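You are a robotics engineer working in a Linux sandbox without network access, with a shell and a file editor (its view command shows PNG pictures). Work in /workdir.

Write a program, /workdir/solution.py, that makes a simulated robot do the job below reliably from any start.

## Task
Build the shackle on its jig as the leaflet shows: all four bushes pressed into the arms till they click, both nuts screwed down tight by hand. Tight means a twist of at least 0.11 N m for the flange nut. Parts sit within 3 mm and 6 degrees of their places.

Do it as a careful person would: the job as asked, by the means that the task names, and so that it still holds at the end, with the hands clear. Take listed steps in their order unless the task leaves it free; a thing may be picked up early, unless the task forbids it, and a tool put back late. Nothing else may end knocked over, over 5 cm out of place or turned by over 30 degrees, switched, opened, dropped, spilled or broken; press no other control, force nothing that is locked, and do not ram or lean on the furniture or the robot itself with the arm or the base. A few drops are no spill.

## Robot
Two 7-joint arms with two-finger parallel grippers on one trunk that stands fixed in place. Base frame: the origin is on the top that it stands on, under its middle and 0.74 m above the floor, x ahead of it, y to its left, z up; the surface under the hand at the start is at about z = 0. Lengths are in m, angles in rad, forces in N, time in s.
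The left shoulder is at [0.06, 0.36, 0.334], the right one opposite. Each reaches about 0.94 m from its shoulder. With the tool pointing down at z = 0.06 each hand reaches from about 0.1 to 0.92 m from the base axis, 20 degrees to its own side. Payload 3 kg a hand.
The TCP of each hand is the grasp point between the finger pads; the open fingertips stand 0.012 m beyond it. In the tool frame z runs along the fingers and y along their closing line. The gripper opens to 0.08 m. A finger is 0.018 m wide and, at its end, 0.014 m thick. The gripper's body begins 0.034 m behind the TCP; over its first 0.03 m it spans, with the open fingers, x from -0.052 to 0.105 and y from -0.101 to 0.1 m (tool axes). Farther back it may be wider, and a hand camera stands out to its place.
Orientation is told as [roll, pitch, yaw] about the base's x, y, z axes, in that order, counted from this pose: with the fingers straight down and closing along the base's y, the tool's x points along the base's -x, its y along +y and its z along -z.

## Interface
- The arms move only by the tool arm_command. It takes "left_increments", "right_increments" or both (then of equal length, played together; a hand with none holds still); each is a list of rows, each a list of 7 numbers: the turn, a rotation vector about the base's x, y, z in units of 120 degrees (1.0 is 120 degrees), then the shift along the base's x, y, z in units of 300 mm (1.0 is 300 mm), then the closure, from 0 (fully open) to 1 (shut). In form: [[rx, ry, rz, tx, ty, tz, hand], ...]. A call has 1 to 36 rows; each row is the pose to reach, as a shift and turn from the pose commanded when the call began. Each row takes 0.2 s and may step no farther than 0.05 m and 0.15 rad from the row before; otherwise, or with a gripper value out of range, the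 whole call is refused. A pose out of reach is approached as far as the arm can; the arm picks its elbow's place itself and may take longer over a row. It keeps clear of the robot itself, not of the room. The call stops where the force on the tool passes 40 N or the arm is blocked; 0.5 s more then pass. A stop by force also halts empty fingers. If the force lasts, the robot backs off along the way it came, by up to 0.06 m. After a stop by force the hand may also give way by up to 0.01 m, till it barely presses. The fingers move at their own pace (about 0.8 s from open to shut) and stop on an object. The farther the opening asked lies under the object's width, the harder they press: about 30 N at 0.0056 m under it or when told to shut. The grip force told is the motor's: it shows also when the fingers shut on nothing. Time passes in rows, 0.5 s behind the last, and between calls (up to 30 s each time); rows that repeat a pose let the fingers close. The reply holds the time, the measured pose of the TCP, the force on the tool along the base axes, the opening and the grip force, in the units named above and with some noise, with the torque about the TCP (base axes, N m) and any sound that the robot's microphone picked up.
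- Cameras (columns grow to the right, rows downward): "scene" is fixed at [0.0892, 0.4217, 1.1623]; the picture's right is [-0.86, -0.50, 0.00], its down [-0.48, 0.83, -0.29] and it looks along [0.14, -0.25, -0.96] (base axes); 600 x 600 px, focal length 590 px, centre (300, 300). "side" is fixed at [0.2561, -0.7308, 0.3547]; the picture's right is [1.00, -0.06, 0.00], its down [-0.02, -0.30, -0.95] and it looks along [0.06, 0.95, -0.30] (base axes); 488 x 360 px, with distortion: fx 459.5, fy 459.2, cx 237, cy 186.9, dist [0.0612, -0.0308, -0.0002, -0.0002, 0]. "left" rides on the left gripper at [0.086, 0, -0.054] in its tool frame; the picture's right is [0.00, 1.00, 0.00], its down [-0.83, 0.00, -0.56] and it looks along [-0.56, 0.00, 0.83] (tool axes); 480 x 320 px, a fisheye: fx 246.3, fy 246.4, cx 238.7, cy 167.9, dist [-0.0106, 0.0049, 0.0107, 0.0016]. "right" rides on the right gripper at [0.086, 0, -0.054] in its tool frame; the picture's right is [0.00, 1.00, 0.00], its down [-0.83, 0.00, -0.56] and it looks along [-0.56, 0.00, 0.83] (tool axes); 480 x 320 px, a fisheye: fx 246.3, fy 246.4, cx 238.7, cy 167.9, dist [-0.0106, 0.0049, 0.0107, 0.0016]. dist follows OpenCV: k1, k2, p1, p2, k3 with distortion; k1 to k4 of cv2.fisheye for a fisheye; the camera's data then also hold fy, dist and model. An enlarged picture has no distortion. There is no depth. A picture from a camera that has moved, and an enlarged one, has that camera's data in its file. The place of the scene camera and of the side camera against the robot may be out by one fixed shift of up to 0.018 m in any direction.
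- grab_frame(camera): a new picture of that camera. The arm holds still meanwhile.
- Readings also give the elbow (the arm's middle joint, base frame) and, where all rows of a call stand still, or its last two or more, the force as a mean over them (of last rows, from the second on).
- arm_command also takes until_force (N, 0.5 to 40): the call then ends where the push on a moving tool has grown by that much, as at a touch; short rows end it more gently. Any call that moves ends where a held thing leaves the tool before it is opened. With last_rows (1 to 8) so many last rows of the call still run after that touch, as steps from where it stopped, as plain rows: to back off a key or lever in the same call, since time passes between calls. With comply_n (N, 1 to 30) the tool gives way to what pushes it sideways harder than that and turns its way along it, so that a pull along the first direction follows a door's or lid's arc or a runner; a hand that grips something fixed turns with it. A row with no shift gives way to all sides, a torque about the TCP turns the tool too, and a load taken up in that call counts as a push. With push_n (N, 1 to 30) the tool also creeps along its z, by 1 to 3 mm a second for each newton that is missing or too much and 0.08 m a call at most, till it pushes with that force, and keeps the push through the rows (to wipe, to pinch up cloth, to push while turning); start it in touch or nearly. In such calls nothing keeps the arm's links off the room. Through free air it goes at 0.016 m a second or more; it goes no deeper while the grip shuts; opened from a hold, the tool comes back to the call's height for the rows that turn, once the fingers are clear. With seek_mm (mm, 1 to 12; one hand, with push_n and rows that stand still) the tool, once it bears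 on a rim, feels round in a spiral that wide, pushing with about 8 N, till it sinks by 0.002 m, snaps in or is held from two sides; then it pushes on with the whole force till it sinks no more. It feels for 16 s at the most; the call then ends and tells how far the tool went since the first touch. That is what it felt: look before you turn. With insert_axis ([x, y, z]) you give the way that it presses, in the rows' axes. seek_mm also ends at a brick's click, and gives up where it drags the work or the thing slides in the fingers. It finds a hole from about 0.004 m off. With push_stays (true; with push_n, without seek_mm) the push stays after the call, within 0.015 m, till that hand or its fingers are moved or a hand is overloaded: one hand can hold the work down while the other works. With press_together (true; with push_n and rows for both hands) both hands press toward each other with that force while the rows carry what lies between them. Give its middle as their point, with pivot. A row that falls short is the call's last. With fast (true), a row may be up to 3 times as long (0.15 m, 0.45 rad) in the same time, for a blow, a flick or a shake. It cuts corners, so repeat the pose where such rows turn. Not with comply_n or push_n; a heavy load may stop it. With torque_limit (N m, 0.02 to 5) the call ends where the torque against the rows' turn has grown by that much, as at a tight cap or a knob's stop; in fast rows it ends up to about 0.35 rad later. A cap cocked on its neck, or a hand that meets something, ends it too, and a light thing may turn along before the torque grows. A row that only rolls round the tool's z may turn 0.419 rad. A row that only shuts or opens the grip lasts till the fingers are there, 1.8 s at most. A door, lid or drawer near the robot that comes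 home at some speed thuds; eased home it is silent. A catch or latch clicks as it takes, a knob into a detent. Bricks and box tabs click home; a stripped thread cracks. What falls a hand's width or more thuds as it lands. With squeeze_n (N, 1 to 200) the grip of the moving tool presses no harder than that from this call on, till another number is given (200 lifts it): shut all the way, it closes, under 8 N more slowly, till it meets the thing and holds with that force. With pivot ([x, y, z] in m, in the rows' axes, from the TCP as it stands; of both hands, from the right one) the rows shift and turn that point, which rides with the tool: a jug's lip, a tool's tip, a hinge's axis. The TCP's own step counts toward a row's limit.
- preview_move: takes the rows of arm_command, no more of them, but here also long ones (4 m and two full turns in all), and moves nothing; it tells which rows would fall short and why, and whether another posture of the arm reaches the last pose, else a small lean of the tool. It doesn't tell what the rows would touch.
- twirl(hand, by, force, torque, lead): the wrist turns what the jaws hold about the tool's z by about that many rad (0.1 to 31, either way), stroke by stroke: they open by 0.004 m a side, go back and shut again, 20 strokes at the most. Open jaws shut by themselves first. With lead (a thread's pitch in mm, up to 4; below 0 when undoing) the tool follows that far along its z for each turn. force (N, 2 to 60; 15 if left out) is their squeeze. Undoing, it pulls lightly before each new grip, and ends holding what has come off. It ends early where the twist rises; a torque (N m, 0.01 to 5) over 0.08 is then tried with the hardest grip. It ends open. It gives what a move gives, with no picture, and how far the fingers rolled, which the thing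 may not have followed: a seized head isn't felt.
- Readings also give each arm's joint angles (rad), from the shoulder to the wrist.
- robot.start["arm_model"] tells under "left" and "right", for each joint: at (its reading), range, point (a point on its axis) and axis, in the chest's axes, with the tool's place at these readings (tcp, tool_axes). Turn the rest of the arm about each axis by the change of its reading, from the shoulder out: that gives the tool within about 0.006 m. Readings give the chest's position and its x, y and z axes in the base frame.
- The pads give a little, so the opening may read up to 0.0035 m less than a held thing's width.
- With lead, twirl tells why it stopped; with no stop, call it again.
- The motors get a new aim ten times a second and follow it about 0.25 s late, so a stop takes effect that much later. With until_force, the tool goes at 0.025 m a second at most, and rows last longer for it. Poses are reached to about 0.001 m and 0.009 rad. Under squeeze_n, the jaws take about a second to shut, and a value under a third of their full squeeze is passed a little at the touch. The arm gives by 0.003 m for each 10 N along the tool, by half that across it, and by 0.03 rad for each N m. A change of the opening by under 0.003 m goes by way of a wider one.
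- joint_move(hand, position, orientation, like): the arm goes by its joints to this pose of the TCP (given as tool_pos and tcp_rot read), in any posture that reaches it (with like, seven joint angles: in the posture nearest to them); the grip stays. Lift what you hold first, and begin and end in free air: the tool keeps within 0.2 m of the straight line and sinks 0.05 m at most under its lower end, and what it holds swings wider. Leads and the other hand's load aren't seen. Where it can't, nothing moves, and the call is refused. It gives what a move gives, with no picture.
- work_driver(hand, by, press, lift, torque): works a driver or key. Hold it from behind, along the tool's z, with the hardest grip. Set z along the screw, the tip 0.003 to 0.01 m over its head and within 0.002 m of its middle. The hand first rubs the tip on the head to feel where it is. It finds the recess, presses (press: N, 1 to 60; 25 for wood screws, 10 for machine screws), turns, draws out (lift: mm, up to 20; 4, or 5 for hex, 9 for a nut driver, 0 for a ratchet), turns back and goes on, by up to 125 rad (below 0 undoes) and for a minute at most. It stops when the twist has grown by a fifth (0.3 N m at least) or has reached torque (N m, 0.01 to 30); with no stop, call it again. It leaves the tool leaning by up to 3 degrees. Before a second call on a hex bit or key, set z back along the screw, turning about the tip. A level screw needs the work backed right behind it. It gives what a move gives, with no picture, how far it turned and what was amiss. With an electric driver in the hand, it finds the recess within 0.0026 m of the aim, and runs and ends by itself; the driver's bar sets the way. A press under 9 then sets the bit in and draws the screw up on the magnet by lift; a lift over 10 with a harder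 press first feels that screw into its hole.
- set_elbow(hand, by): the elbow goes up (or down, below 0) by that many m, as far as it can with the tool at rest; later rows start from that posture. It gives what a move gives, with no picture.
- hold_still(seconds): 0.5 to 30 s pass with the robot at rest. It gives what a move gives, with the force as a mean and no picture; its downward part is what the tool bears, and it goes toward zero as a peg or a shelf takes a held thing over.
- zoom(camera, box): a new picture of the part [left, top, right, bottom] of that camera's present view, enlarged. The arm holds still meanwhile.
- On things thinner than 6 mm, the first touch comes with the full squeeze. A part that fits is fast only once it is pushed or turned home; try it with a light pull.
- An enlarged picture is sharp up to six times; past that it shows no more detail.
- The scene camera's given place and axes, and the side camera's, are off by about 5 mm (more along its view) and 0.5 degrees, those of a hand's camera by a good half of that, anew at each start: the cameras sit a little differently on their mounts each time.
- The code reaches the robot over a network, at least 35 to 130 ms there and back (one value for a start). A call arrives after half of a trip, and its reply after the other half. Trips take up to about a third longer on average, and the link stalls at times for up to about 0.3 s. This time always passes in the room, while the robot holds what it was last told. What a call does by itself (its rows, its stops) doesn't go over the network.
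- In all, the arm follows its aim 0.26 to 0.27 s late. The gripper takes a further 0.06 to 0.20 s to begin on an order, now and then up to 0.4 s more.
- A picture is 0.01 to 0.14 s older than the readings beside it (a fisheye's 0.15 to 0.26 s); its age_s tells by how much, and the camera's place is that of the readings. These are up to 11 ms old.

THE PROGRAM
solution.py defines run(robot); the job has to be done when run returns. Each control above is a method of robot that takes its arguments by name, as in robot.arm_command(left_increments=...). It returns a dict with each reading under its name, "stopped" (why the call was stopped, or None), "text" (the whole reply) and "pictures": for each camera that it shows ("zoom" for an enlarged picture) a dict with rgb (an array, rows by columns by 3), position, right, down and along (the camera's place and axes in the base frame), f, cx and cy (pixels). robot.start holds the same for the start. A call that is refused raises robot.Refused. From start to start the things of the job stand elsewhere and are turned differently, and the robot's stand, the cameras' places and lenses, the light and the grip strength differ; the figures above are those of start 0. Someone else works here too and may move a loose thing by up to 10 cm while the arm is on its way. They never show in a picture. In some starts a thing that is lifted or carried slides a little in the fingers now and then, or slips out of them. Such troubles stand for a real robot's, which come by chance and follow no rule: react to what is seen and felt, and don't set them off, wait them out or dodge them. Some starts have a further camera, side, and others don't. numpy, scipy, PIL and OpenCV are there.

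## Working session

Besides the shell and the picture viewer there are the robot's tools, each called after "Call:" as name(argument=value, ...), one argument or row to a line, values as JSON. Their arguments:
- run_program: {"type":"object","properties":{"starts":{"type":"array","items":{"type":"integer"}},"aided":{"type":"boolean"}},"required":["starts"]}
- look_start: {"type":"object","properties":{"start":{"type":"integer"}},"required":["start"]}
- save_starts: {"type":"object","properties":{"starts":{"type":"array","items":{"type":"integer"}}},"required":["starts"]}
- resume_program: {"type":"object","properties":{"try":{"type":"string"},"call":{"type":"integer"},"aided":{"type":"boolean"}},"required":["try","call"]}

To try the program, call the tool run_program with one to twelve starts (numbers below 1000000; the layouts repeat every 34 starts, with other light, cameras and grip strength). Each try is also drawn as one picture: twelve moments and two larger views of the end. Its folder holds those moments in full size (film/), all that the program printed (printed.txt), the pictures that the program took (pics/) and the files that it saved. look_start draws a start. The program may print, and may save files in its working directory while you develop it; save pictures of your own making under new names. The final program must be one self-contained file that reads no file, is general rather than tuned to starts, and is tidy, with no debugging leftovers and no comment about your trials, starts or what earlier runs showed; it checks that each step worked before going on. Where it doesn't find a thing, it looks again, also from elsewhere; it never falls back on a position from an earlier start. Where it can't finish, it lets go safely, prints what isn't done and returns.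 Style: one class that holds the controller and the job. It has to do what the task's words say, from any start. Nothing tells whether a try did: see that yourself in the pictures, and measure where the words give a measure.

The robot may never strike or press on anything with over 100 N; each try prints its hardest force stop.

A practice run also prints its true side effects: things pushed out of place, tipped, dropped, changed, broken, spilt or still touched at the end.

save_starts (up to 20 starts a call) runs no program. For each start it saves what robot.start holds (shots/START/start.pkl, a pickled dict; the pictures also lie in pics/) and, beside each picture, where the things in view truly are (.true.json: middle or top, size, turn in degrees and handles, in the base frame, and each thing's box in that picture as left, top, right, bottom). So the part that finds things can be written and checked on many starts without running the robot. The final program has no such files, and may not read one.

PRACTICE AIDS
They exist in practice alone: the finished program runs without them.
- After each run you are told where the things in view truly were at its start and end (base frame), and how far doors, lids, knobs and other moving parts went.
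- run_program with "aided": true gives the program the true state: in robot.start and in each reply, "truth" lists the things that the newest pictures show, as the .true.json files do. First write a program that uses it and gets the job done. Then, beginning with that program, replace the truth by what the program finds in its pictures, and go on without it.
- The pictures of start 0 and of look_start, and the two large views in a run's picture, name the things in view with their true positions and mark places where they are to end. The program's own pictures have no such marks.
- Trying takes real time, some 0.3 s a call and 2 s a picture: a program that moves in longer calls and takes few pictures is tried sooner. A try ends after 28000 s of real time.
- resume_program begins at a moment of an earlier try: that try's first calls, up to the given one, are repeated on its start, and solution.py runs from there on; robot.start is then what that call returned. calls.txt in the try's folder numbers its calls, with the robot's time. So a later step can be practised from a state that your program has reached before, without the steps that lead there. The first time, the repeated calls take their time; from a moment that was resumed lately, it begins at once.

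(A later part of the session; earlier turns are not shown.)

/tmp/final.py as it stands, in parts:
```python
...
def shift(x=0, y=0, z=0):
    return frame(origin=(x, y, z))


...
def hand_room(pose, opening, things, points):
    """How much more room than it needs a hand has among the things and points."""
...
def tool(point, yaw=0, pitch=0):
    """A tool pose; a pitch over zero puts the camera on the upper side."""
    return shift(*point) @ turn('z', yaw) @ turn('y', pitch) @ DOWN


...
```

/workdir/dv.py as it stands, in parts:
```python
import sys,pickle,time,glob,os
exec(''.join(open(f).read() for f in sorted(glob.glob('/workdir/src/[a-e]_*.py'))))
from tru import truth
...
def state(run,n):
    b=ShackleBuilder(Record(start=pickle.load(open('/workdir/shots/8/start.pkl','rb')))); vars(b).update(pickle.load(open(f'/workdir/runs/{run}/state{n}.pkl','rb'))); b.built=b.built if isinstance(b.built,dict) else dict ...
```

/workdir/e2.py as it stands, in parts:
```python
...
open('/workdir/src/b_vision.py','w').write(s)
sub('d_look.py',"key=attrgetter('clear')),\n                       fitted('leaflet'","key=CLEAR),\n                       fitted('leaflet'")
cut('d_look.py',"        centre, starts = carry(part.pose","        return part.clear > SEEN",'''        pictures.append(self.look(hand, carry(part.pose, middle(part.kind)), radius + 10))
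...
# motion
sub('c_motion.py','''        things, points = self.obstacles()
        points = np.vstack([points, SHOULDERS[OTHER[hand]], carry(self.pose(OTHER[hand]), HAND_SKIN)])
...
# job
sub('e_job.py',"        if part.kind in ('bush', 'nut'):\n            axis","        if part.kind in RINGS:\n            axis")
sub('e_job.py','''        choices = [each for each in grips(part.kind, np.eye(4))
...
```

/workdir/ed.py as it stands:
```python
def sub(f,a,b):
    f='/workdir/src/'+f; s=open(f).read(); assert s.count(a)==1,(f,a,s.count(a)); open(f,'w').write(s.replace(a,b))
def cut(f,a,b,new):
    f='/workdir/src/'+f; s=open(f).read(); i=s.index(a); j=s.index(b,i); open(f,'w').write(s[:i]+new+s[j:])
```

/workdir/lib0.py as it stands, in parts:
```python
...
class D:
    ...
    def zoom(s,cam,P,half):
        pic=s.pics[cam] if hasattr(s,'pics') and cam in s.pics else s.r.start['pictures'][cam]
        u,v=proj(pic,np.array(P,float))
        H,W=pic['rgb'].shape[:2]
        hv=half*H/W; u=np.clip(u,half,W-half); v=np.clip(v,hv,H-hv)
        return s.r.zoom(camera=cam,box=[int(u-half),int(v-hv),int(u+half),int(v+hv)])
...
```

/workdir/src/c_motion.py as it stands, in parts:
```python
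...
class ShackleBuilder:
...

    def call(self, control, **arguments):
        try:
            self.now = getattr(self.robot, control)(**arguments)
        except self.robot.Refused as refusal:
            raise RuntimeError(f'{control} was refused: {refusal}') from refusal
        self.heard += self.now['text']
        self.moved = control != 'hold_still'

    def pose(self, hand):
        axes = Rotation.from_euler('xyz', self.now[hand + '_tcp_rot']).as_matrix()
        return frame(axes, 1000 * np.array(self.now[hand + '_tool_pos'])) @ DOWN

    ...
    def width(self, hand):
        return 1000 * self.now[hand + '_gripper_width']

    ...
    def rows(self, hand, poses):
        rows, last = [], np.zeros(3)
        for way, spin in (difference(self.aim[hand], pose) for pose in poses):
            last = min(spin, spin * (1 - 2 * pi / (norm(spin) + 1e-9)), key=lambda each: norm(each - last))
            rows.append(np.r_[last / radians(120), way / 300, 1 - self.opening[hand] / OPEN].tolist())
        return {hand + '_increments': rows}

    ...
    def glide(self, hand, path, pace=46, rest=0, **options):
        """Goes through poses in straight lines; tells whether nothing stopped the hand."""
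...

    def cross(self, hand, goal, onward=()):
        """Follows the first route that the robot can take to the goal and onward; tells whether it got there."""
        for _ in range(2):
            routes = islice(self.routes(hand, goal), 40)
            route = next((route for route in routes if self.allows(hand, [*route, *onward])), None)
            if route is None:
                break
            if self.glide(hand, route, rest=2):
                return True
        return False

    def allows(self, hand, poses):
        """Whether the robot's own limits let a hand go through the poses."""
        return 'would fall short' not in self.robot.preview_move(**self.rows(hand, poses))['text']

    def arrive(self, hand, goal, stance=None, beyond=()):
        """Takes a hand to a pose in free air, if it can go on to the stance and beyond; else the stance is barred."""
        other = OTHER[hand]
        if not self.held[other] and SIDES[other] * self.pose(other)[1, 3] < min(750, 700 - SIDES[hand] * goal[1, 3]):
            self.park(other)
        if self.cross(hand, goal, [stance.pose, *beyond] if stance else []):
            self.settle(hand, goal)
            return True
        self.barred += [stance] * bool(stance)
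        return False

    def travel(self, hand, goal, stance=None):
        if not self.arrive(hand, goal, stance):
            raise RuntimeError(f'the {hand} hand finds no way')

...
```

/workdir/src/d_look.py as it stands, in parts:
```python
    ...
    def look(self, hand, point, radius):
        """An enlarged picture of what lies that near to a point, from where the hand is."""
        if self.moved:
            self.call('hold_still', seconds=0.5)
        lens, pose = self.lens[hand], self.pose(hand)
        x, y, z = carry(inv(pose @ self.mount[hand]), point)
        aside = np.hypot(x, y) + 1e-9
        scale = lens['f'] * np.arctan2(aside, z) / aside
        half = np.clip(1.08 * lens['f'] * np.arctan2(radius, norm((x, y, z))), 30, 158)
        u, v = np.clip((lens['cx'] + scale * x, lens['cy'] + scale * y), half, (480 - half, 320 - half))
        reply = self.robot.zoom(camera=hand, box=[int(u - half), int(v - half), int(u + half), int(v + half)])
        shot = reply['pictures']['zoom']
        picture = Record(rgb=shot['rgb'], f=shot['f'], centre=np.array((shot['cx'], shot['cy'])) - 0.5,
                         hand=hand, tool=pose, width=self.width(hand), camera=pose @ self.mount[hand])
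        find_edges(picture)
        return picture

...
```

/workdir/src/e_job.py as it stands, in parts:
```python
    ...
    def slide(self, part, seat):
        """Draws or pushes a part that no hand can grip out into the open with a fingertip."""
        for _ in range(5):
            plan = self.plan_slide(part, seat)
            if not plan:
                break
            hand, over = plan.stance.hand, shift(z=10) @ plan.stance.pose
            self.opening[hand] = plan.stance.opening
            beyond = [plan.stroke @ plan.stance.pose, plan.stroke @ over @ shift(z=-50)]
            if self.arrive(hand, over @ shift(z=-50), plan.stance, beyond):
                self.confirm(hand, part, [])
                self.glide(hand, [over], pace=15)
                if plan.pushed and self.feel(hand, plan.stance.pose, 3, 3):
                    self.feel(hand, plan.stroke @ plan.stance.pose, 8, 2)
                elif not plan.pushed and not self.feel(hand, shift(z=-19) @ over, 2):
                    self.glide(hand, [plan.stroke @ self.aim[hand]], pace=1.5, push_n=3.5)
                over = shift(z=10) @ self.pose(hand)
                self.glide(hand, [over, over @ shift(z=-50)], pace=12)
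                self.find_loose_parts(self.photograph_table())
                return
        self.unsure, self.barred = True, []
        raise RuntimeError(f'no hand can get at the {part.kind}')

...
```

```bash
cd /workdir && rm -f stress.txt && rm -rf src_041 && cp -r src src_041 && cat > /tmp/e.py <<'EOF'
import sys; sys.path.insert(0,'/workdir')
from ed import *
cut('c_motion.py','    def cross(self, hand, goal, onward=()):','    def allows(','''    def cross(self, hand, goal, onward=()):
        """Follows the first route that the robot can take to the goal and onward; tells whether it got there."""
        def first_route():
            routes = islice(self.routes(hand, goal), 40)
            return next((route for route in routes if self.allows(hand, [*route, *onward])), None)

        for _ in range(2):
            route = first_route() or self.back_off(hand) and first_route()
            if not route:
                break
            if self.glide(hand, route, rest=2):
                return True
        return False

    def back_off(self, hand):
        """Feels an empty hand out of a tight spot, step by step toward more room; tells whether it has moved."""
        obstacles, ways = self.obstacles(), np.array(list(product((0, -1, 1), (0, -1, 1), (1, 0))))

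        def room(way):
            return hand_room(shift(*way) @ self.pose(hand), self.width(hand), *obstacles)

        for count in range(4):
            if self.held[hand] or room((0, 0, 0)) > (3 if count else -1.5):
                return count > 0
            best = max(ways, key=lambda way: sum(min(5, room(length * way)) for length in (10, 20, 30, 40)))
            self.feel(hand, shift(*40 * best) @ self.aim[hand], 8, 5)
        return True

''')
sub('e_job.py','''            beyond = [plan.stroke @ plan.stance.pose, plan.stroke @ over @ shift(z=-50)]
            if self.arrive(hand, over @ shift(z=-50), plan.stance, beyond):''','''            if self.arrive(hand, over @ shift(z=-50), plan.stance, [plan.stroke @ plan.stance.pose]):''')
sub('e_job.py','''                over = shift(z=10) @ self.pose(hand)
                self.glide(hand, [over, over @ shift(z=-50)], pace=12)''','''                lifted = shift(z=max(10, (over - self.pose(hand))[2, 3])) @ self.pose(hand)
                self.glide(hand, [lifted, over, over @ shift(z=-50)], pace=12)''')
EOF
python /tmp/e.py && ./mk.sh && cat > s39.py <<'EOF'
from s18 import *
b=state('041_start186',998); h='left'
def feel(hand,goal,*a):
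    print('feel',goal[:3,3]); b.aim[hand]=goal; b.now=dict(b.now); b.now[hand+'_tool_pos']=list(goal[:3,3]/1000); return True
b.feel=feel
print(b.back_off(h), hand_room(b.pose(h),0,*b.obstacles()))
print(len(list(islice(b.routes(h,tool((140,820,400),1)),3))))
EOF
python s39.py; head -20 dv.py; cat src/b_vision.py
```

```text
feel [ 128.54 -167.98   98.11]
True 4.2994614
3
import sys,pickle,time,glob,os
exec(''.join(open(f).read() for f in sorted(glob.glob('/workdir/src/[a-e]_*.py'))))
from tru import truth
np.set_printoptions(precision=2,suppress=True,linewidth=170)
def load(f):
    L=[Record(**p) for p in pickle.load(open(f,'rb'))]
    for p in L: find_edges(p)
    return L
def draw(p,things,S=480,crop=None):
    im=p.rgb[:,:,::-1].copy(); k=S/480
    im=cv2.resize(im,None,fx=k,fy=k,interpolation=cv2.INTER_CUBIC)
    for t in things:
        T=inv(p.camera)@t.pose; E=outline(SHAPES[t.kind],p,T)
        for u,v in (project(p,carry(T,E[:,:3]))+.5)*k-.5:
            cv2.circle(im,(int(u*16),int(v*16)),12,(0,255,0) if t.kind!='nut' else (255,0,255),-1,cv2.LINE_AA,4)
    return im
def grid(ims,n,f='/workdir/v/a.png'):
    while len(ims)%n: ims.append(0*ims[0])
    cv2.imwrite(f,np.vstack([np.hstack(ims[i:i+n]) for i in range(0,len(ims),n)]))
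def yaw(T): return np.degrees(np.arctan2(T[1,0],T[0,0]))
# ---------------------------------------------------------------- edges in pictures

CLEAR = attrgetter('clear')
FLAT = (3, 3, 1e-3, 1e-5, 1e-5, 0.2)
LOOSE = (3, 3, 3, 0.1, 0.1, 0.2)
ASKEW = (4, 4, 4, 0.15, 0.15, 0.15)
RAY = np.r_[0.6:12:0.7, 12:110:2.4].astype('f4')
COMPASS = np.array([spin[:2, 0] for spin in spins(24)[:12]]).T


def project(picture, points):
    """The pixels of points given in the camera's frame."""
    return points[..., :2] / np.maximum(points[..., 2:], 1) * picture.f + picture.centre


def sample(image, pixels):
    grid = np.clip(pixels, -9, 9999).astype('f4').reshape(-1, pixels.shape[-2], 2)
    return cv2.remap(image, grid, None, cv2.INTER_LINEAR).reshape(pixels.shape[:-1] + image.shape[2:])


def find_edges(picture, without_hand=True):
    """Gives a picture its edge field (normals at doubled angle) and its crests.

    Its mask is 0 where the hand hides the view, 1 where a known thing explains it and 2 elsewhere.
    """
    image = cv2.GaussianBlur(np.log(picture.rgb.astype('f4') + 25), (0, 0), 1)
    across, down = (cv2.Sobel(image, cv2.CV_32F, *order) / 8 for order in ((1, 0), (0, 1)))
    field = np.dstack([(across * across - down * down).sum(2), 2 * (across * down).sum(2)])
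    strength = np.sqrt(norm(field, axis=2, keepdims=True))
    picture.faint = 0.006 + 2 * float(np.median(strength))
    picture.field = field / (strength + 1e-6)
    angle = np.arctan2(field[..., 1], field[..., 0]) / 2
    pixels, normals = np.indices(angle.shape, 'f4')[::-1].transpose(1, 2, 0), np.dstack([np.cos(angle), np.sin(angle)])
    strength = strength[..., 0]
    picture.crest = (strength >= sample(strength, pixels + normals)) & (strength > sample(strength, pixels - normals))
    picture.free = np.pad(np.full(np.subtract(field.shape[:2], 6), 2, 'u1'), 3)
    blank(picture, (fingers(picture.width) + HAND_BODY[:1]) * without_hand, picture.tool, 0)
    return picture


def mask_out(picture, lines, thickness, mark=1, filled=False):
    """Takes lines, given in the camera's frame, out of what a picture is searched for; filled, their hulls too."""
    mask = np.full_like(picture.free, 2)
    for pixels in (np.clip(project(picture, line), -9999, 9999).round().astype('i4') for line in lines):
        if filled:
            pixels = cv2.convexHull(pixels)
            cv2.fillConvexPoly(mask, pixels, mark)
        cv2.polylines(mask, [pixels], True, mark, thickness)
    picture.free = np.minimum(picture.free, mask)
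    picture.field[mask < 2] = 0
    picture.sharp = None


def rims(solid):
    """The lower and the upper rim of a solid, as polygons."""
    return [np.c_[corners(solid), [z] * solid.sides] if solid.sides else rim(solid, z, solid.a / 3)[:, :3]
            for z in (solid.low, solid.high)]


def blank(picture, solids, pose, mark=1):
    """Takes solids out of what a picture is searched for."""
    mask_out(picture, [carry(inv(picture.camera) @ pose, np.vstack(rims(solid))) for solid in solids], 4, mark, True)


def explain(pictures, thing, wholly):
    """Takes a known thing out of the pictures, wholly or just its outline. Of a plate it is only ever the rim."""
    model, plates = SHAPES[thing.kind], int(thing.kind in PLATES)
    for picture in showing(pictures, thing.pose[:3, 3], 220):
        placed = inv(picture.camera) @ thing.pose
        mask_out(picture, [carry(placed, line) for solid in model.solids[:plates] for line in rims(solid)], 2)
        if wholly or thing.kind == 'leaflet':
            blank(picture, [*model.solids[plates:], *model.marks], thing.pose)
        else:
            edges = outline(model, picture, placed)[:, None]
            mask_out(picture, carry(placed, edges[..., :3] + edges[..., 3:] * model.step * ((-0.5,), (0.5,))), 2)


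def hide(picture, part, things):
    """Takes out of a picture those of the things that stand before a part; gives the share of it that they hide."""
    points = carry(part.pose, SHAPES[part.kind].skin[::3])
    rays = picture.camera[:3, 3] - points
    sight = points[:, None] + RAY[10:, None] * (rays / norm(rays, axis=1, keepdims=True))[:, None]
    hidden = np.zeros(len(points), bool)
    for thing in things:
        for solid in SHAPES[thing.kind].solids:
            behind = distance([solid], carry(inv(thing.pose), sight)).min(1) < -1.5
            blank(picture, [solid] * bool(behind.any()), thing.pose, 0)
            hidden |= behind
    return hidden.mean()


def ridges(picture, blur):
    """The crests of the edge field, strong and faint ones alike, each widened by that many pixels."""
    strength = np.hypot(picture.field[..., 0], picture.field[..., 1])
    field = picture.field * (picture.crest * strength / (strength * strength + picture.faint ** 2))[..., None]
    return cv2.GaussianBlur(field, (0, 0), blur) * np.float32(2.5 * blur)


def outline(model, picture, placed):
    """The model's edge points that a picture shows, with the model placed so in the camera's frame."""
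    eye, edges = inv(placed)[:3, 3], [model.edges]
    for solid in model.solids:
        if not solid.sides and not solid.hole:
            way = eye[:2] - (solid.x, solid.y)
            for side in (-1, 1):
                angle = np.arctan2(way[1], way[0]) + side * np.arccos(min(1, solid.a / (norm(way) + 1e-6)))
                spot = (solid.x + solid.a * np.cos(angle), solid.y + solid.a * np.sin(angle))
                edges.append(line((*spot, solid.low), (*spot, solid.high), model.step))
    edges = np.vstack(edges)
    edges = edges[sample(picture.free, project(picture, carry(placed, edges[:, :3]))) > 0]
    rays = eye - edges[:, :3]
    rays /= norm(rays, axis=1, keepdims=True)
    steep = np.abs((rays * edges[:, 3:]).sum(1)) < 0.93
    points, rays = edges[steep, None, :3].astype('f4'), rays[steep, None].astype('f4')
    return edges[steep][(distance(model.solids, points + RAY[:, None] * rays) > -0.3).all(1)]


def trace(picture, edges, placed):
    """Pixels and unit normals of edge points, for one pose in the camera's frame or a stack of them."""
    axes, origin = np.swapaxes(placed[..., :3, :3], -1, -2), placed[..., None, :3, 3]
    pixels = project(picture, edges[:, :3] @ axes + origin)
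    along = project(picture, (edges[:, :3] + 0.1 * edges[:, 3:]) @ axes + origin) - pixels
    return pixels, along[..., ::-1] * (-1, 1) / (norm(along, axis=-1, keepdims=True) + 1e-9)


def response(field, pixels, normals):
    """How strongly the field shows edges with these normals at these pixels."""
    found, u, v = sample(field, pixels), normals[..., 0], normals[..., 1]
    return found[..., 0] * (u * u - v * v) + found[..., 1] * 2 * u * v


def match(picture, pixels, normals, reach):
    """For each point, how far along its normal the likeliest edge lies, and how clear that edge is."""
    step = max(0.5, reach / 30)
    offsets = step * np.arange(-np.ceil(reach / step) - 1, np.ceil(reach / step) + 2)
    profile = np.maximum(0, response(picture.field, pixels[:, None] + offsets[:, None] * normals[:, None],
                                     normals[:, None]))
    before, here, after = profile[:, :-2], profile[:, 1:-1], profile[:, 2:]
    clear = here / (here + picture.faint) * ((here >= before) & (here > after)) * np.exp(-(offsets[1:-1] / reach) ** 2)
    best = np.arange(len(pixels)), clear.argmax(1)
    bend = np.minimum(before[best] - 2 * here[best] + after[best], -1e-9)
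    return offsets[1:-1][best[1]] + step * np.clip((before[best] - after[best]) / (2 * bend), -0.5, 0.5), clear[best]


def fit(kinds, pictures, place, spread, reaches, start=0):
    """Fits things, one for each picture, to the edges of the pictures.

    place(values) gives the thing's pose in each camera's frame; the values are expected to lie within
    spread of zero. Edges are sought within each of the reaches in turn. Returns the values.
    """
    spread = np.array(spread, float)
    values, unit = start + 0 * spread, np.eye(len(spread))
    for count, reach in enumerate(reaches):
        poses = place(values)
        varied = [place(values + 1e-3 * spread * row) for row in unit]
        if count % 3 == 0:
            outlines = [outline(SHAPES[kind], picture, pose) for kind, picture, pose in zip(kinds, pictures, poses)]
        rows = []
        for i, (picture, edges) in enumerate(zip(pictures, outlines)):
            if len(edges) > 5:
                wide = max(1.6, reach * picture.f / max(poses[i][2, 3], 50))
                pixels, normals = trace(picture, edges, poses[i])
                moved = np.array([project(picture, carry(each[i], edges[:, :3])) for each in varied]) - pixels
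                offsets, clear = match(picture, pixels, normals, wide)
                rows.append(np.c_[offsets, clear, np.full(len(edges), wide), (moved * normals).sum(2).T * 1e3])
        if not rows:
            break
        rows = np.vstack(rows)
        offsets, clear, wide, effect = rows[:, 0], rows[:, 1], rows[:, 2], rows[:, 3:]
        step = np.zeros(len(values))
        for tight in (1, 2, 3, 3):
            weight = clear / (1 + ((effect @ step - offsets) * tight / wide) ** 2) ** 2 / wide ** 2
            step = np.linalg.solve(effect.T @ (weight[:, None] * effect) + unit,
                                   effect.T @ (weight * offsets) - values / spread)
        values = values + step * spread
    return values


def clearness(kind, pose, pictures):
    """How clearly the pictures show a thing at a pose, from 0 to about 1: by its outline, a nut also by its brass.

    The outline must be borne out in all directions, so that one straight edge does not pass for a part.
    """
    total, count = 0, len(SHAPES[kind].edges) / 3
    for picture in pictures:
        placed = inv(picture.camera) @ pose
        edges = outline(SHAPES[kind], picture, placed)
        if len(edges) > 5:
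            if picture.sharp is None:
                picture.sharp = ridges(picture, max(1.1, 0.35 * picture.f / max(placed[2, 3], 80)))
            pixels, normals = trace(picture, edges, placed)
            support, shares = np.minimum(1, response(picture.sharp, pixels, normals)), (normals @ COMPASS) ** 2
            weakest = ((support @ shares + 4 * support.mean()) / (shares.sum(0) + 4)).min()
            total += len(edges) * min(support.mean(), 1.5 * weakest)
            count += sample(picture.free, pixels).sum() / 2
            if kind == 'nut':
                red, _, blue = sample(picture.rgb, pixels).T
                total += 0.3 * (blue < 0.45 * red).sum() - 0.08 * len(edges)
    return total / count


def refine(kind, pose, pictures, spread, reaches, pivot=None):
    """Fits a thing's pose, which may shift along and turn about the pivot's axes by about the spread."""
    pivot = shift(*carry(pose, middle(kind))) if pivot is None else pivot
    views, rest = [inv(picture.camera) @ pivot for picture in pictures], inv(pivot) @ pose

    def place(values):
        moved = nudge(values) @ rest
        return [view @ moved for view in views]

    pose = pivot @ nudge(fit([kind] * len(pictures), pictures, place, spread, reaches)) @ rest
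    return Record(kind=kind, pose=pose, clear=clearness(kind, pose, pictures))


def refit(found, pictures):
    """For a part that may lie askew: the clearest fit from poses round about, where that is a good deal clearer."""
    kind, centre = found.kind, shift(*middle(found.kind))
    starts = (shift(z=z) @ found.pose @ centre @ turn(axis, angle) @ inv(centre)
              for z, axis, angle in product((-4, 4), 'xyz', (-0.6, -0.35, -0.12, 0.12, 0.35, 0.6)))
    best = max((refine(kind, start, pictures, ASKEW, (3, 2, 2, 1.5, 1, 0.7, 0.5)) for start in starts), key=CLEAR)
    return best if best.clear > max(0.3, 1.15 * found.clear) else found


def search(kind, pose, pictures, trials, blur):
    """The one among trial poses, all near that pose, whose outline the pictures bear out best."""
    scores = np.zeros(len(trials))
    for picture in pictures:
        view = inv(picture.camera)
        edges = outline(SHAPES[kind], picture, view @ pose)
        if len(edges) > 5:
            field = ridges(picture, max(0.7, blur * picture.f / (view @ pose)[2, 3]))
            edges = edges[::1 + len(edges) // 150]
            scores += response(field, *trace(picture, edges, view @ np.array(trials))).mean(1)
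    return trials[scores.argmax()]


def fit_grip(kind, grasp, pictures, reach, with_flats):
    """The grasp that pictures from the holding hand show, though the part may have slid that far, and how clearly.

    With flats, a bolt's head is looked at too, for how it is turned.
    """
    hand = pictures[0].tool
    seen = hand @ inv(grasp)
    slides = [hand @ shift(x, 0, z) @ turn('y', angle) @ inv(grasp) for x, z, angle in
              product(np.arange(-8, 8.1, 0.8), np.arange(-8, reach + 0.1, 0.8), radians(range(-12, 13, 3)))]

    def fitted(pose, play, reaches=(2, 1.5, 1, 0.7, 0.5, 0.4, 0.3)):
        return refine(kind, pose, pictures, (play, 0.4, play / 2, 0.004, 0.02 * play, 0.004), reaches, hand)

    stayed, slid = fitted(seen, 1), fitted(search(kind, seen, pictures, slides, 0.6), 10)
    depths = [(inv(pictures[0].camera) @ each.pose @ (*middle(kind), 1))[2] for each in (stayed, slid)]
    best = slid if slid.clear > max(0.26, (1.06 + 0.03 * np.ptp(depths)) * stayed.clear) else stayed
    if with_flats and kind == 'bolt' and not hides_head(grasp):
        best = max((fitted(best.pose @ turn('z', angle), 0.5, (0.8, 0.6, 0.4)) for angle in radians(range(-30, 30, 3))),
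                   key=CLEAR)
    return inv(best.pose) @ hand, best.clear


def fit_mounts(jig, pictures, overview):
    """How the cameras sit on the hands and where the jig is.

    The pictures show the jig's two sockets in turn; those of the overview show the finger pads too.
    """
    sockets = np.array([(x, 0, SOCKET_TOP, 1) for x in ENDS] * (len(pictures) // 2))
    seen = [inv(picture.camera) @ search('jig', jig, [picture], shifted(jig, 16, 1.3), 0.9) for picture in pictures]
    spread = np.r_[5, 5, 0.01, 1e-5, 1e-5, 0.02, (3, 3, 6, 0.005, 0.005, 0.005) * 2]
    pictures = pictures + showing(overview, jig[:3, 3], 0)
    pads = [(find_edges(Record(**vars(picture)), False), np.diag((1, side, 1, 1)) @ shift(y=picture.width / 2))
            for picture, side in product(overview, (-1, 1))
            if showing([picture], carry(picture.tool, (0, side * picture.width / 2, 0)), -5)]

    def mounts(values):
        return {hand: MOUNT @ nudge(row) for hand, row in zip(SIDES, values[6:].reshape(2, 6))}

    def place(values):
        mount, pose = mounts(values), jig @ nudge(values[:6])
        return ([inv(picture.tool @ mount[picture.hand]) @ pose for picture in pictures]
                + [inv(mount[picture.hand]) @ pad for picture, pad in pads])

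    def misses(scaled):
        ours, theirs = (np.einsum('nij,nj->ni', poses[:len(seen)], sockets) for poses in (place(scaled * spread), seen))
        return np.r_[500 * (ours[:, :2] / ours[:, 2:3] - theirs[:, :2] / theirs[:, 2:3]).ravel(), scaled]

    values, kinds = least_squares(misses, 0 * spread, loss='soft_l1').x * spread, ['jig'] * len(pictures)
    values = fit(kinds, pictures, place, spread, (3, 2.5, 2, 1.5, 1), values)
    values = fit(kinds + ['pad'] * len(pads), pictures + [picture for picture, _ in pads], place, spread,
                 (3, 2.5, 2, 1.5, 1, 1, 0.7, 0.5, 0.5), values)
    return mounts(values), jig @ nudge(values[:6])


def shifted(pose, reach, step):
    """The pose at all places of a level grid round it."""
    steps = np.arange(-reach, reach + step / 2, step)
    return [shift(x, y) @ pose for x, y in product(steps, steps)]


def showing(pictures, point, radius):
    """Those of the pictures that show something within that radius of a point."""
    def shows(picture):
        local = carry(inv(picture.camera), point)
        return local[2] > 0 and np.abs(project(picture, local) - 240).max() < 240 + radius * picture.f / local[2]
    return [picture for picture in pictures if shows(picture)]


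def views_of(kind, pose, pictures):
    return showing(pictures, carry(pose, middle(kind)), 25)


# ---------------------------------------------------------------- searching the table

CELL, LEVEL, BORDER = 2, 4, 110
AREA = np.array(((20, -700), (620, 700)))


def edge_maps(pictures):
    """From pictures taken straight down: gives, for a level and one of 8 directions, a map of its edges."""
    size = (AREA[1] - AREA[0]) // CELL + 2 * BORDER
    sources, maps = [], {}
    for picture in pictures:
        shrink = picture.camera[2, 3] / picture.f / CELL
        angle = 2 * np.arctan2(picture.camera[1, 0], picture.camera[0, 0])
        mixing = np.array(((np.cos(angle), np.sin(angle)), (np.sin(angle), -np.cos(angle))), 'f4')
        layers = np.dstack([ridges(picture, 0.7 / shrink) @ mixing, picture.free / np.float32(2)])
        sources.append((picture, shrink, cv2.resize(layers, None, fx=shrink, fy=shrink, interpolation=cv2.INTER_AREA)))

    def level_maps(level):
        total = np.zeros((*size, 3), 'f4')
        grid = np.array(((0, CELL, AREA[0, 0] - CELL * BORDER), (CELL, 0, AREA[0, 1] - CELL * BORDER),
                         (0, 0, level * LEVEL), (0, 0, 1)), float)
        for picture, shrink, layers in sources:
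            u, v = (picture.centre + 0.5) * shrink - 0.5
            warp = np.array(((picture.f * shrink, 0, u), (0, picture.f * shrink, v), (0, 0, 1)))
            warp = warp @ inv(picture.camera)[:3] @ grid
            ends = np.array(list(product((0, len(layers)), (0, len(layers)), (1,)))) @ inv(warp).T
            ends = np.clip(ends[:, :2] / ends[:, 2:], 0, size[::-1]).astype(int)
            (left, top), (right, bottom) = ends.min(0), ends.max(0)
            if left < right and top < bottom:
                total[top:bottom, left:right] += cv2.warpPerspective(
                    layers, warp @ ((1, 0, left), (0, 1, top), (0, 0, 1)), (right - left, bottom - top),
                    flags=cv2.INTER_LINEAR | cv2.WARP_INVERSE_MAP)
        u, v = (100 * total[..., i] / (total[..., 2] + 0.3) for i in (0, 1))
        return [np.clip(cv2.addWeighted(u, np.cos(a), v, np.sin(a), 0), -30, 90).astype('i1')
                for a in np.arange(8) * pi / 4]

    def get(level, direction):
        if level not in maps:
            maps[level] = level_maps(level)
        return maps[level][direction]

    return get


def top_edges(kind, rest):
    """The edges that a thing resting so shows from above, in the axes of its support."""
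    overhead = Record(f=1, centre=np.array((2, 2)), free=np.ones((5, 5), 'u1'))
    edges = outline(SHAPES[kind], overhead, inv(shift(z=3000) @ DOWN) @ rest)
    edges = np.c_[carry(rest, edges[:, :3]), edges[:, 3:] @ rest[:3, :3].T]
    taken = np.unique(np.round(edges[:, :2] / SHAPES[kind].step), axis=0, return_inverse=True)[1].ravel()
    order = np.argsort(-edges[:, 2], kind='stable')
    edges = edges[np.sort(order[np.unique(taken[order], return_index=True)[1]])]
    edges = edges[edges[:, 2] < 108]
    return edges[np.linspace(0, len(edges) - 1, min(len(edges), 90)).astype(int)]


def scan(maps, kind, rest, heights, yaws, count):
    """The likeliest poses, each with its score, of a thing that rests so on one of the heights."""
    size = (AREA[1] - AREA[0]) // CELL
    edges, poses = top_edges(kind, rest), []
    best, which = np.zeros(size, 'i2'), np.zeros(size, 'i2')
    for height, yaw in product(heights, yaws):
        pose = shift(z=height) @ turn('z', yaw)
        points = np.round(carry(pose, edges[:, :3]) / (CELL, CELL, LEVEL)).astype(int) + (BORDER, BORDER, 0)
        directions = np.round((np.arctan2(edges[:, 4], edges[:, 3]) + yaw + pi / 2) * 8 / pi).astype(int) % 8
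        total = np.zeros(size, 'i2')
        for (i, j, level), direction in zip(points, directions):
            total += maps(level, direction)[i:i + size[0], j:j + size[1]]
        which[total > best] = len(poses)
        best = np.maximum(best, total)
        poses.append(pose @ rest)
    peaks = np.argwhere((best == cv2.dilate(best, np.ones((11, 11), 'u1'))) & (best > 0))
    peaks = peaks[np.argsort(-best[tuple(peaks.T)])[:count]]
    return [(best[i, j] / 100 / len(edges), shift(*(AREA[0] + CELL * np.array((i, j)))) @ poses[which[i, j]])
            for i, j in peaks]


def rests(kind, tilts, heights, span, step, spread=LOOSE, rolls=(0,)):
    """Ways for a part to lie: tilted and rolled by so many degrees, on these heights, turned through a span."""
    return [Record(kind=kind, pose=grounded(kind, turn('y', radians(tilt)) @ turn('x', radians(roll))), heights=heights,
                   spread=spread, yaws=radians(np.arange(0, span, step))) for tilt, roll in product(tilts, rolls)]


KIT = {'bolt': 2, 'arm': 2, 'bush': 4, 'spacer': 1, 'nut': 2}
PLATES = ('jig', 'bolt board', 'spacer board')
TOPS = (0, PLATE)
LEDGES = (0, PLATE, 20)
LONG_PARTS = (rests('arm', [0], LEDGES, 180, 3, FLAT) + rests('spacer', [0], TOPS, 180, 3)
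              + rests('spacer', [7], [0], 360, 3))
ROUND_PARTS = (rests('bolt', [0], TOPS, 60, 15, FLAT) + rests('bush', (0, 180), TOPS, 1, 1, FLAT)
               + rests('nut', (0, 180), TOPS, 60, 10, FLAT))
TIPPED_PARTS = (rests('bolt', [95], TOPS, 360, 4) + rests('arm', [7], TOPS, 360, 3)
                + [way for kind in LINKS for way in rests(kind, [0], TOPS, 180, 3, rolls=[90])]
                + rests('bush', (35, 66, 90, 145), TOPS, 360, 15) + rests('nut', (45, 105, 140), TOPS, 360, 15))
USUAL_PARTS = LONG_PARTS + ROUND_PARTS + TIPPED_PARTS
PERCHED_PARTS = ([way for kind in LINKS for way in rests(kind, [0], range(16, 91, 6), 180, 4, rolls=(0, 90))
                  + rests(kind, (8, 16, 24, 32, 42), LEDGES, 360, 4, rolls=(0, 90))]
                 + rests('bolt', (15, 60, 72, 84, 104, 115), LEDGES, 360, 6) + rests('bolt', (0, 95), (20, 28), 360, 6)
                 + [way for kind in RINGS for way in rests(kind, (20, 120, 160), TOPS, 360, 20)
                    + rests(kind, (0, 66, 90, 180), (20, 28, 38, 82), 360, 20)])
# Each search: the ways of lying, the least clearness, how many finds may lie askew, whether known things hide all.
SEARCHES = ((LONG_PARTS, 0.36, 0, True), (ROUND_PARTS, 0.45, 0, True), (USUAL_PARTS, 0.38, 4, True),
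            (USUAL_PARTS + PERCHED_PARTS, 0.15, 8, False))


def has_colour(kind, pose, pictures):
    """Whether the pictures show a fair share of a part's own colour at a pose: blue, brass, black or cream."""
    fitting = []
    for picture in views_of(kind, pose, pictures):
        pixels = project(picture, carry(inv(picture.camera) @ pose, SHAPES[kind].skin))
        red, green, blue = sample(picture.rgb, pixels)[sample(picture.free, pixels) > 1].T
        grey = np.median(picture.rgb[::8, ::8])
        own = {'arm': blue > 1.25 * red, 'nut': blue < 0.55 * red, 'spacer': green < 0.5 * grey, 'bush': green > grey}
        fitting += list(own.get(kind, red >= 0))
    return sum(fitting) > 0.15 * len(fitting)


def raised(kind, pose, things):
    """A fitted pose, lifted out of the table or a plate where it has sunk in a little."""
    body, plates = carry(pose, SHAPES[kind].skin), [thing for thing in things if thing.kind in PLATES]
    sunk = (PLATE * (gaps(body * (1, 1, 0) + (0, 0, PLATE / 2), plates) < -3) - body[:, 2]).max()
    return shift(z=sunk * (0 < sunk < 6)) @ pose


def lies_at_rest(kind, pose, things):
    """Whether a part touches the table or one of the things, the jig being the first, without reaching into any."""
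    points = carry(pose, SHAPES[kind].skin)
    room = np.minimum(gaps(points, things), distance(ROBOT, points) + 12)
    on_table = np.abs(points[:, 1] - things[0].pose[1, 3]).max() < TABLE_HALF
    return on_table and -4 < room.min() < 3.5 and (room < -1.5).mean() < 0.08


def find_parts(pictures, known, wanted):
    """Finds up to so many parts of each kind among the known things, the clearest first."""
    found, wanted = [], dict(wanted)
    for ways, least, askew, wholly in SEARCHES:
        if not any(wanted.values()):
            break
        for picture in pictures:
            blank(find_edges(picture), ROBOT, np.eye(4))
        for thing in known + found:
            explain(pictures, thing, wholly)
        maps, offers = edge_maps(pictures), []
        for way in (each for each in ways if wanted.get(each.kind)):
            poses = (pose for _, pose in scan(maps, way.kind, way.pose, way.heights, way.yaws, 40)
                     if lies_at_rest(way.kind, pose, known + found) and has_colour(way.kind, pose, pictures))
            offers += [refine(way.kind, pose, views_of(way.kind, pose, pictures), way.spread, (3, 2, 1.5, 1, 1))
                       for pose in islice(poses, wanted[way.kind] + 3)]
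        offers += [refit(offer, views_of(offer.kind, offer.pose, pictures)) for offer in nlargest(askew, offers, CLEAR)
                   if offer.clear < 0.45 and offer.kind not in RINGS]
        for offer in sorted(offers, key=CLEAR, reverse=True):
            kind, pose = offer.kind, raised(offer.kind, offer.pose, known)
            if (offer.clear > least and wanted[kind] and lies_at_rest(kind, pose, known + found)
                    and clearness(kind, offer.pose, views_of(kind, offer.pose, pictures)) > 0.85 * offer.clear):
                wanted[kind] -= 1
                explain(pictures, offer, wholly)
                found.append(Record(kind=kind, pose=pose, clear=offer.clear))
    return found


# ---------------------------------------------------------------- close looks

def right_way_round(pose, pictures):
    """An arm's pose, turned over if need be: its eyes are of bare metal on top and blue underneath."""
    votes = 0
    for picture, x in product(pictures, ENDS):
        placed = inv(picture.camera) @ pose
        way = inv(placed)[:3, 3] - (x, 0, 7)
        pixels = project(picture, carry(placed, rim(tube(13.7, 0, 14, x), 14 * (way[2] > 0), 2)[:, :3]))
        red, _, blue = sample(picture.rgb, pixels)[sample(picture.free, pixels) > 0].T
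        votes += (way[2] / norm(way)) ** 3 * ((blue > 1.6 * red) - 0.6).sum()
    return pose @ flip('arm') if votes > 0.2 else pose


def fit_closely(kind, pose, pictures):
    """Fits a part to close pictures; with a single one, it may be some way from the pose."""
    if len(pictures) == 1:
        pose = search(kind, pose, pictures, shifted(pose, 7, 0.7), 0.6)
    if kind == 'nut':
        pose = search(kind, pose, pictures, [pose @ turn('z', angle) for angle in radians(range(-30, 30, 2))], 0.3)
    level = min(lean(pose), pi - lean(pose)) < 0.02 and kind != 'spacer'
    spread = (1, 1, 0.1, 0.002, 0.002, 0.05) if level else (1, 1, 1, 0.05, 0.05, 0.05)
    return refine(kind, pose, pictures, spread, (2, 1.5, 1, 0.7, 0.5, 0.4))


def find_anew(kind, pose, pictures):
    """The pose that close pictures show for a part, which may be upside down or, if small, have tipped."""
    starts = [pose, pose @ flip(kind)] if kind in RINGS and len(pictures) == 1 else [pose]
    best = max((fit_closely(kind, start, pictures) for start in starts), key=CLEAR)
    if kind in RINGS and best.clear < 0.43:
        place = shift(*carry(pose, middle(kind))[:2], carry(pose, SHAPES[kind].skin)[:, 2].min())
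        others = [fit_closely(kind, place @ turn('z', yaw) @ way.pose, pictures)
                  for way in USUAL_PARTS if way.kind == kind for yaw in way.yaws[::2]]
        best = max([best] + [other for other in others if other.clear > 0.43], key=CLEAR)
    elif best.clear < 0.32:
        best = refit(best, pictures)
    return right_way_round(best.pose, pictures) if kind == 'arm' else best.pose
```

```bash
cd /workdir && cat > /tmp/e.py <<'EOF'
import sys; sys.path.insert(0,'/workdir')
from ed import *
cut('c_motion.py','    def call(self, control, **arguments):','        self.heard +=','''    def ask(self, control, **arguments):
        try:
            return getattr(self.robot, control)(**arguments)
        except self.robot.Refused as refusal:
            raise RuntimeError(f'{control} was refused: {refusal}') from refusal

    def call(self, control, **arguments):
        """Uses a control and keeps its readings."""
        self.now = self.ask(control, **arguments)
''')
sub('c_motion.py',"self.robot.preview_move(**self.rows(hand, poses))","self.ask('preview_move', **self.rows(hand, poses))")
sub('d_look.py',"self.robot.zoom(camera=hand,","self.ask('zoom', camera=hand,")
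EOF
python /tmp/e.py && cat src/[a-e]_*.py > solution.py && python lint.py solution.py; python -m py_compile solution.py; wc solution.py; grep -n "open(\|pickle\|truth\|print(" solution.py; grep -c CRASH runs/0{35,37,38,39,40,41}_*/printed.txt | grep -v ':0'
```

```text
unused globals {'run'}
never called run
never called __init__
unused in staging {'seat'}
unused in shifting {'seat'}
long [] lines 1840
 1840 12136 97630 solution.py
1816:                print(f'Trying again: {trouble}.')
1825:                    print(f'While withdrawing: {trouble}.')
1832:            print('The shackle is built.')
1835:            print(f'Given up, as {trouble}. Not built in:', ', '.join(missing))
```

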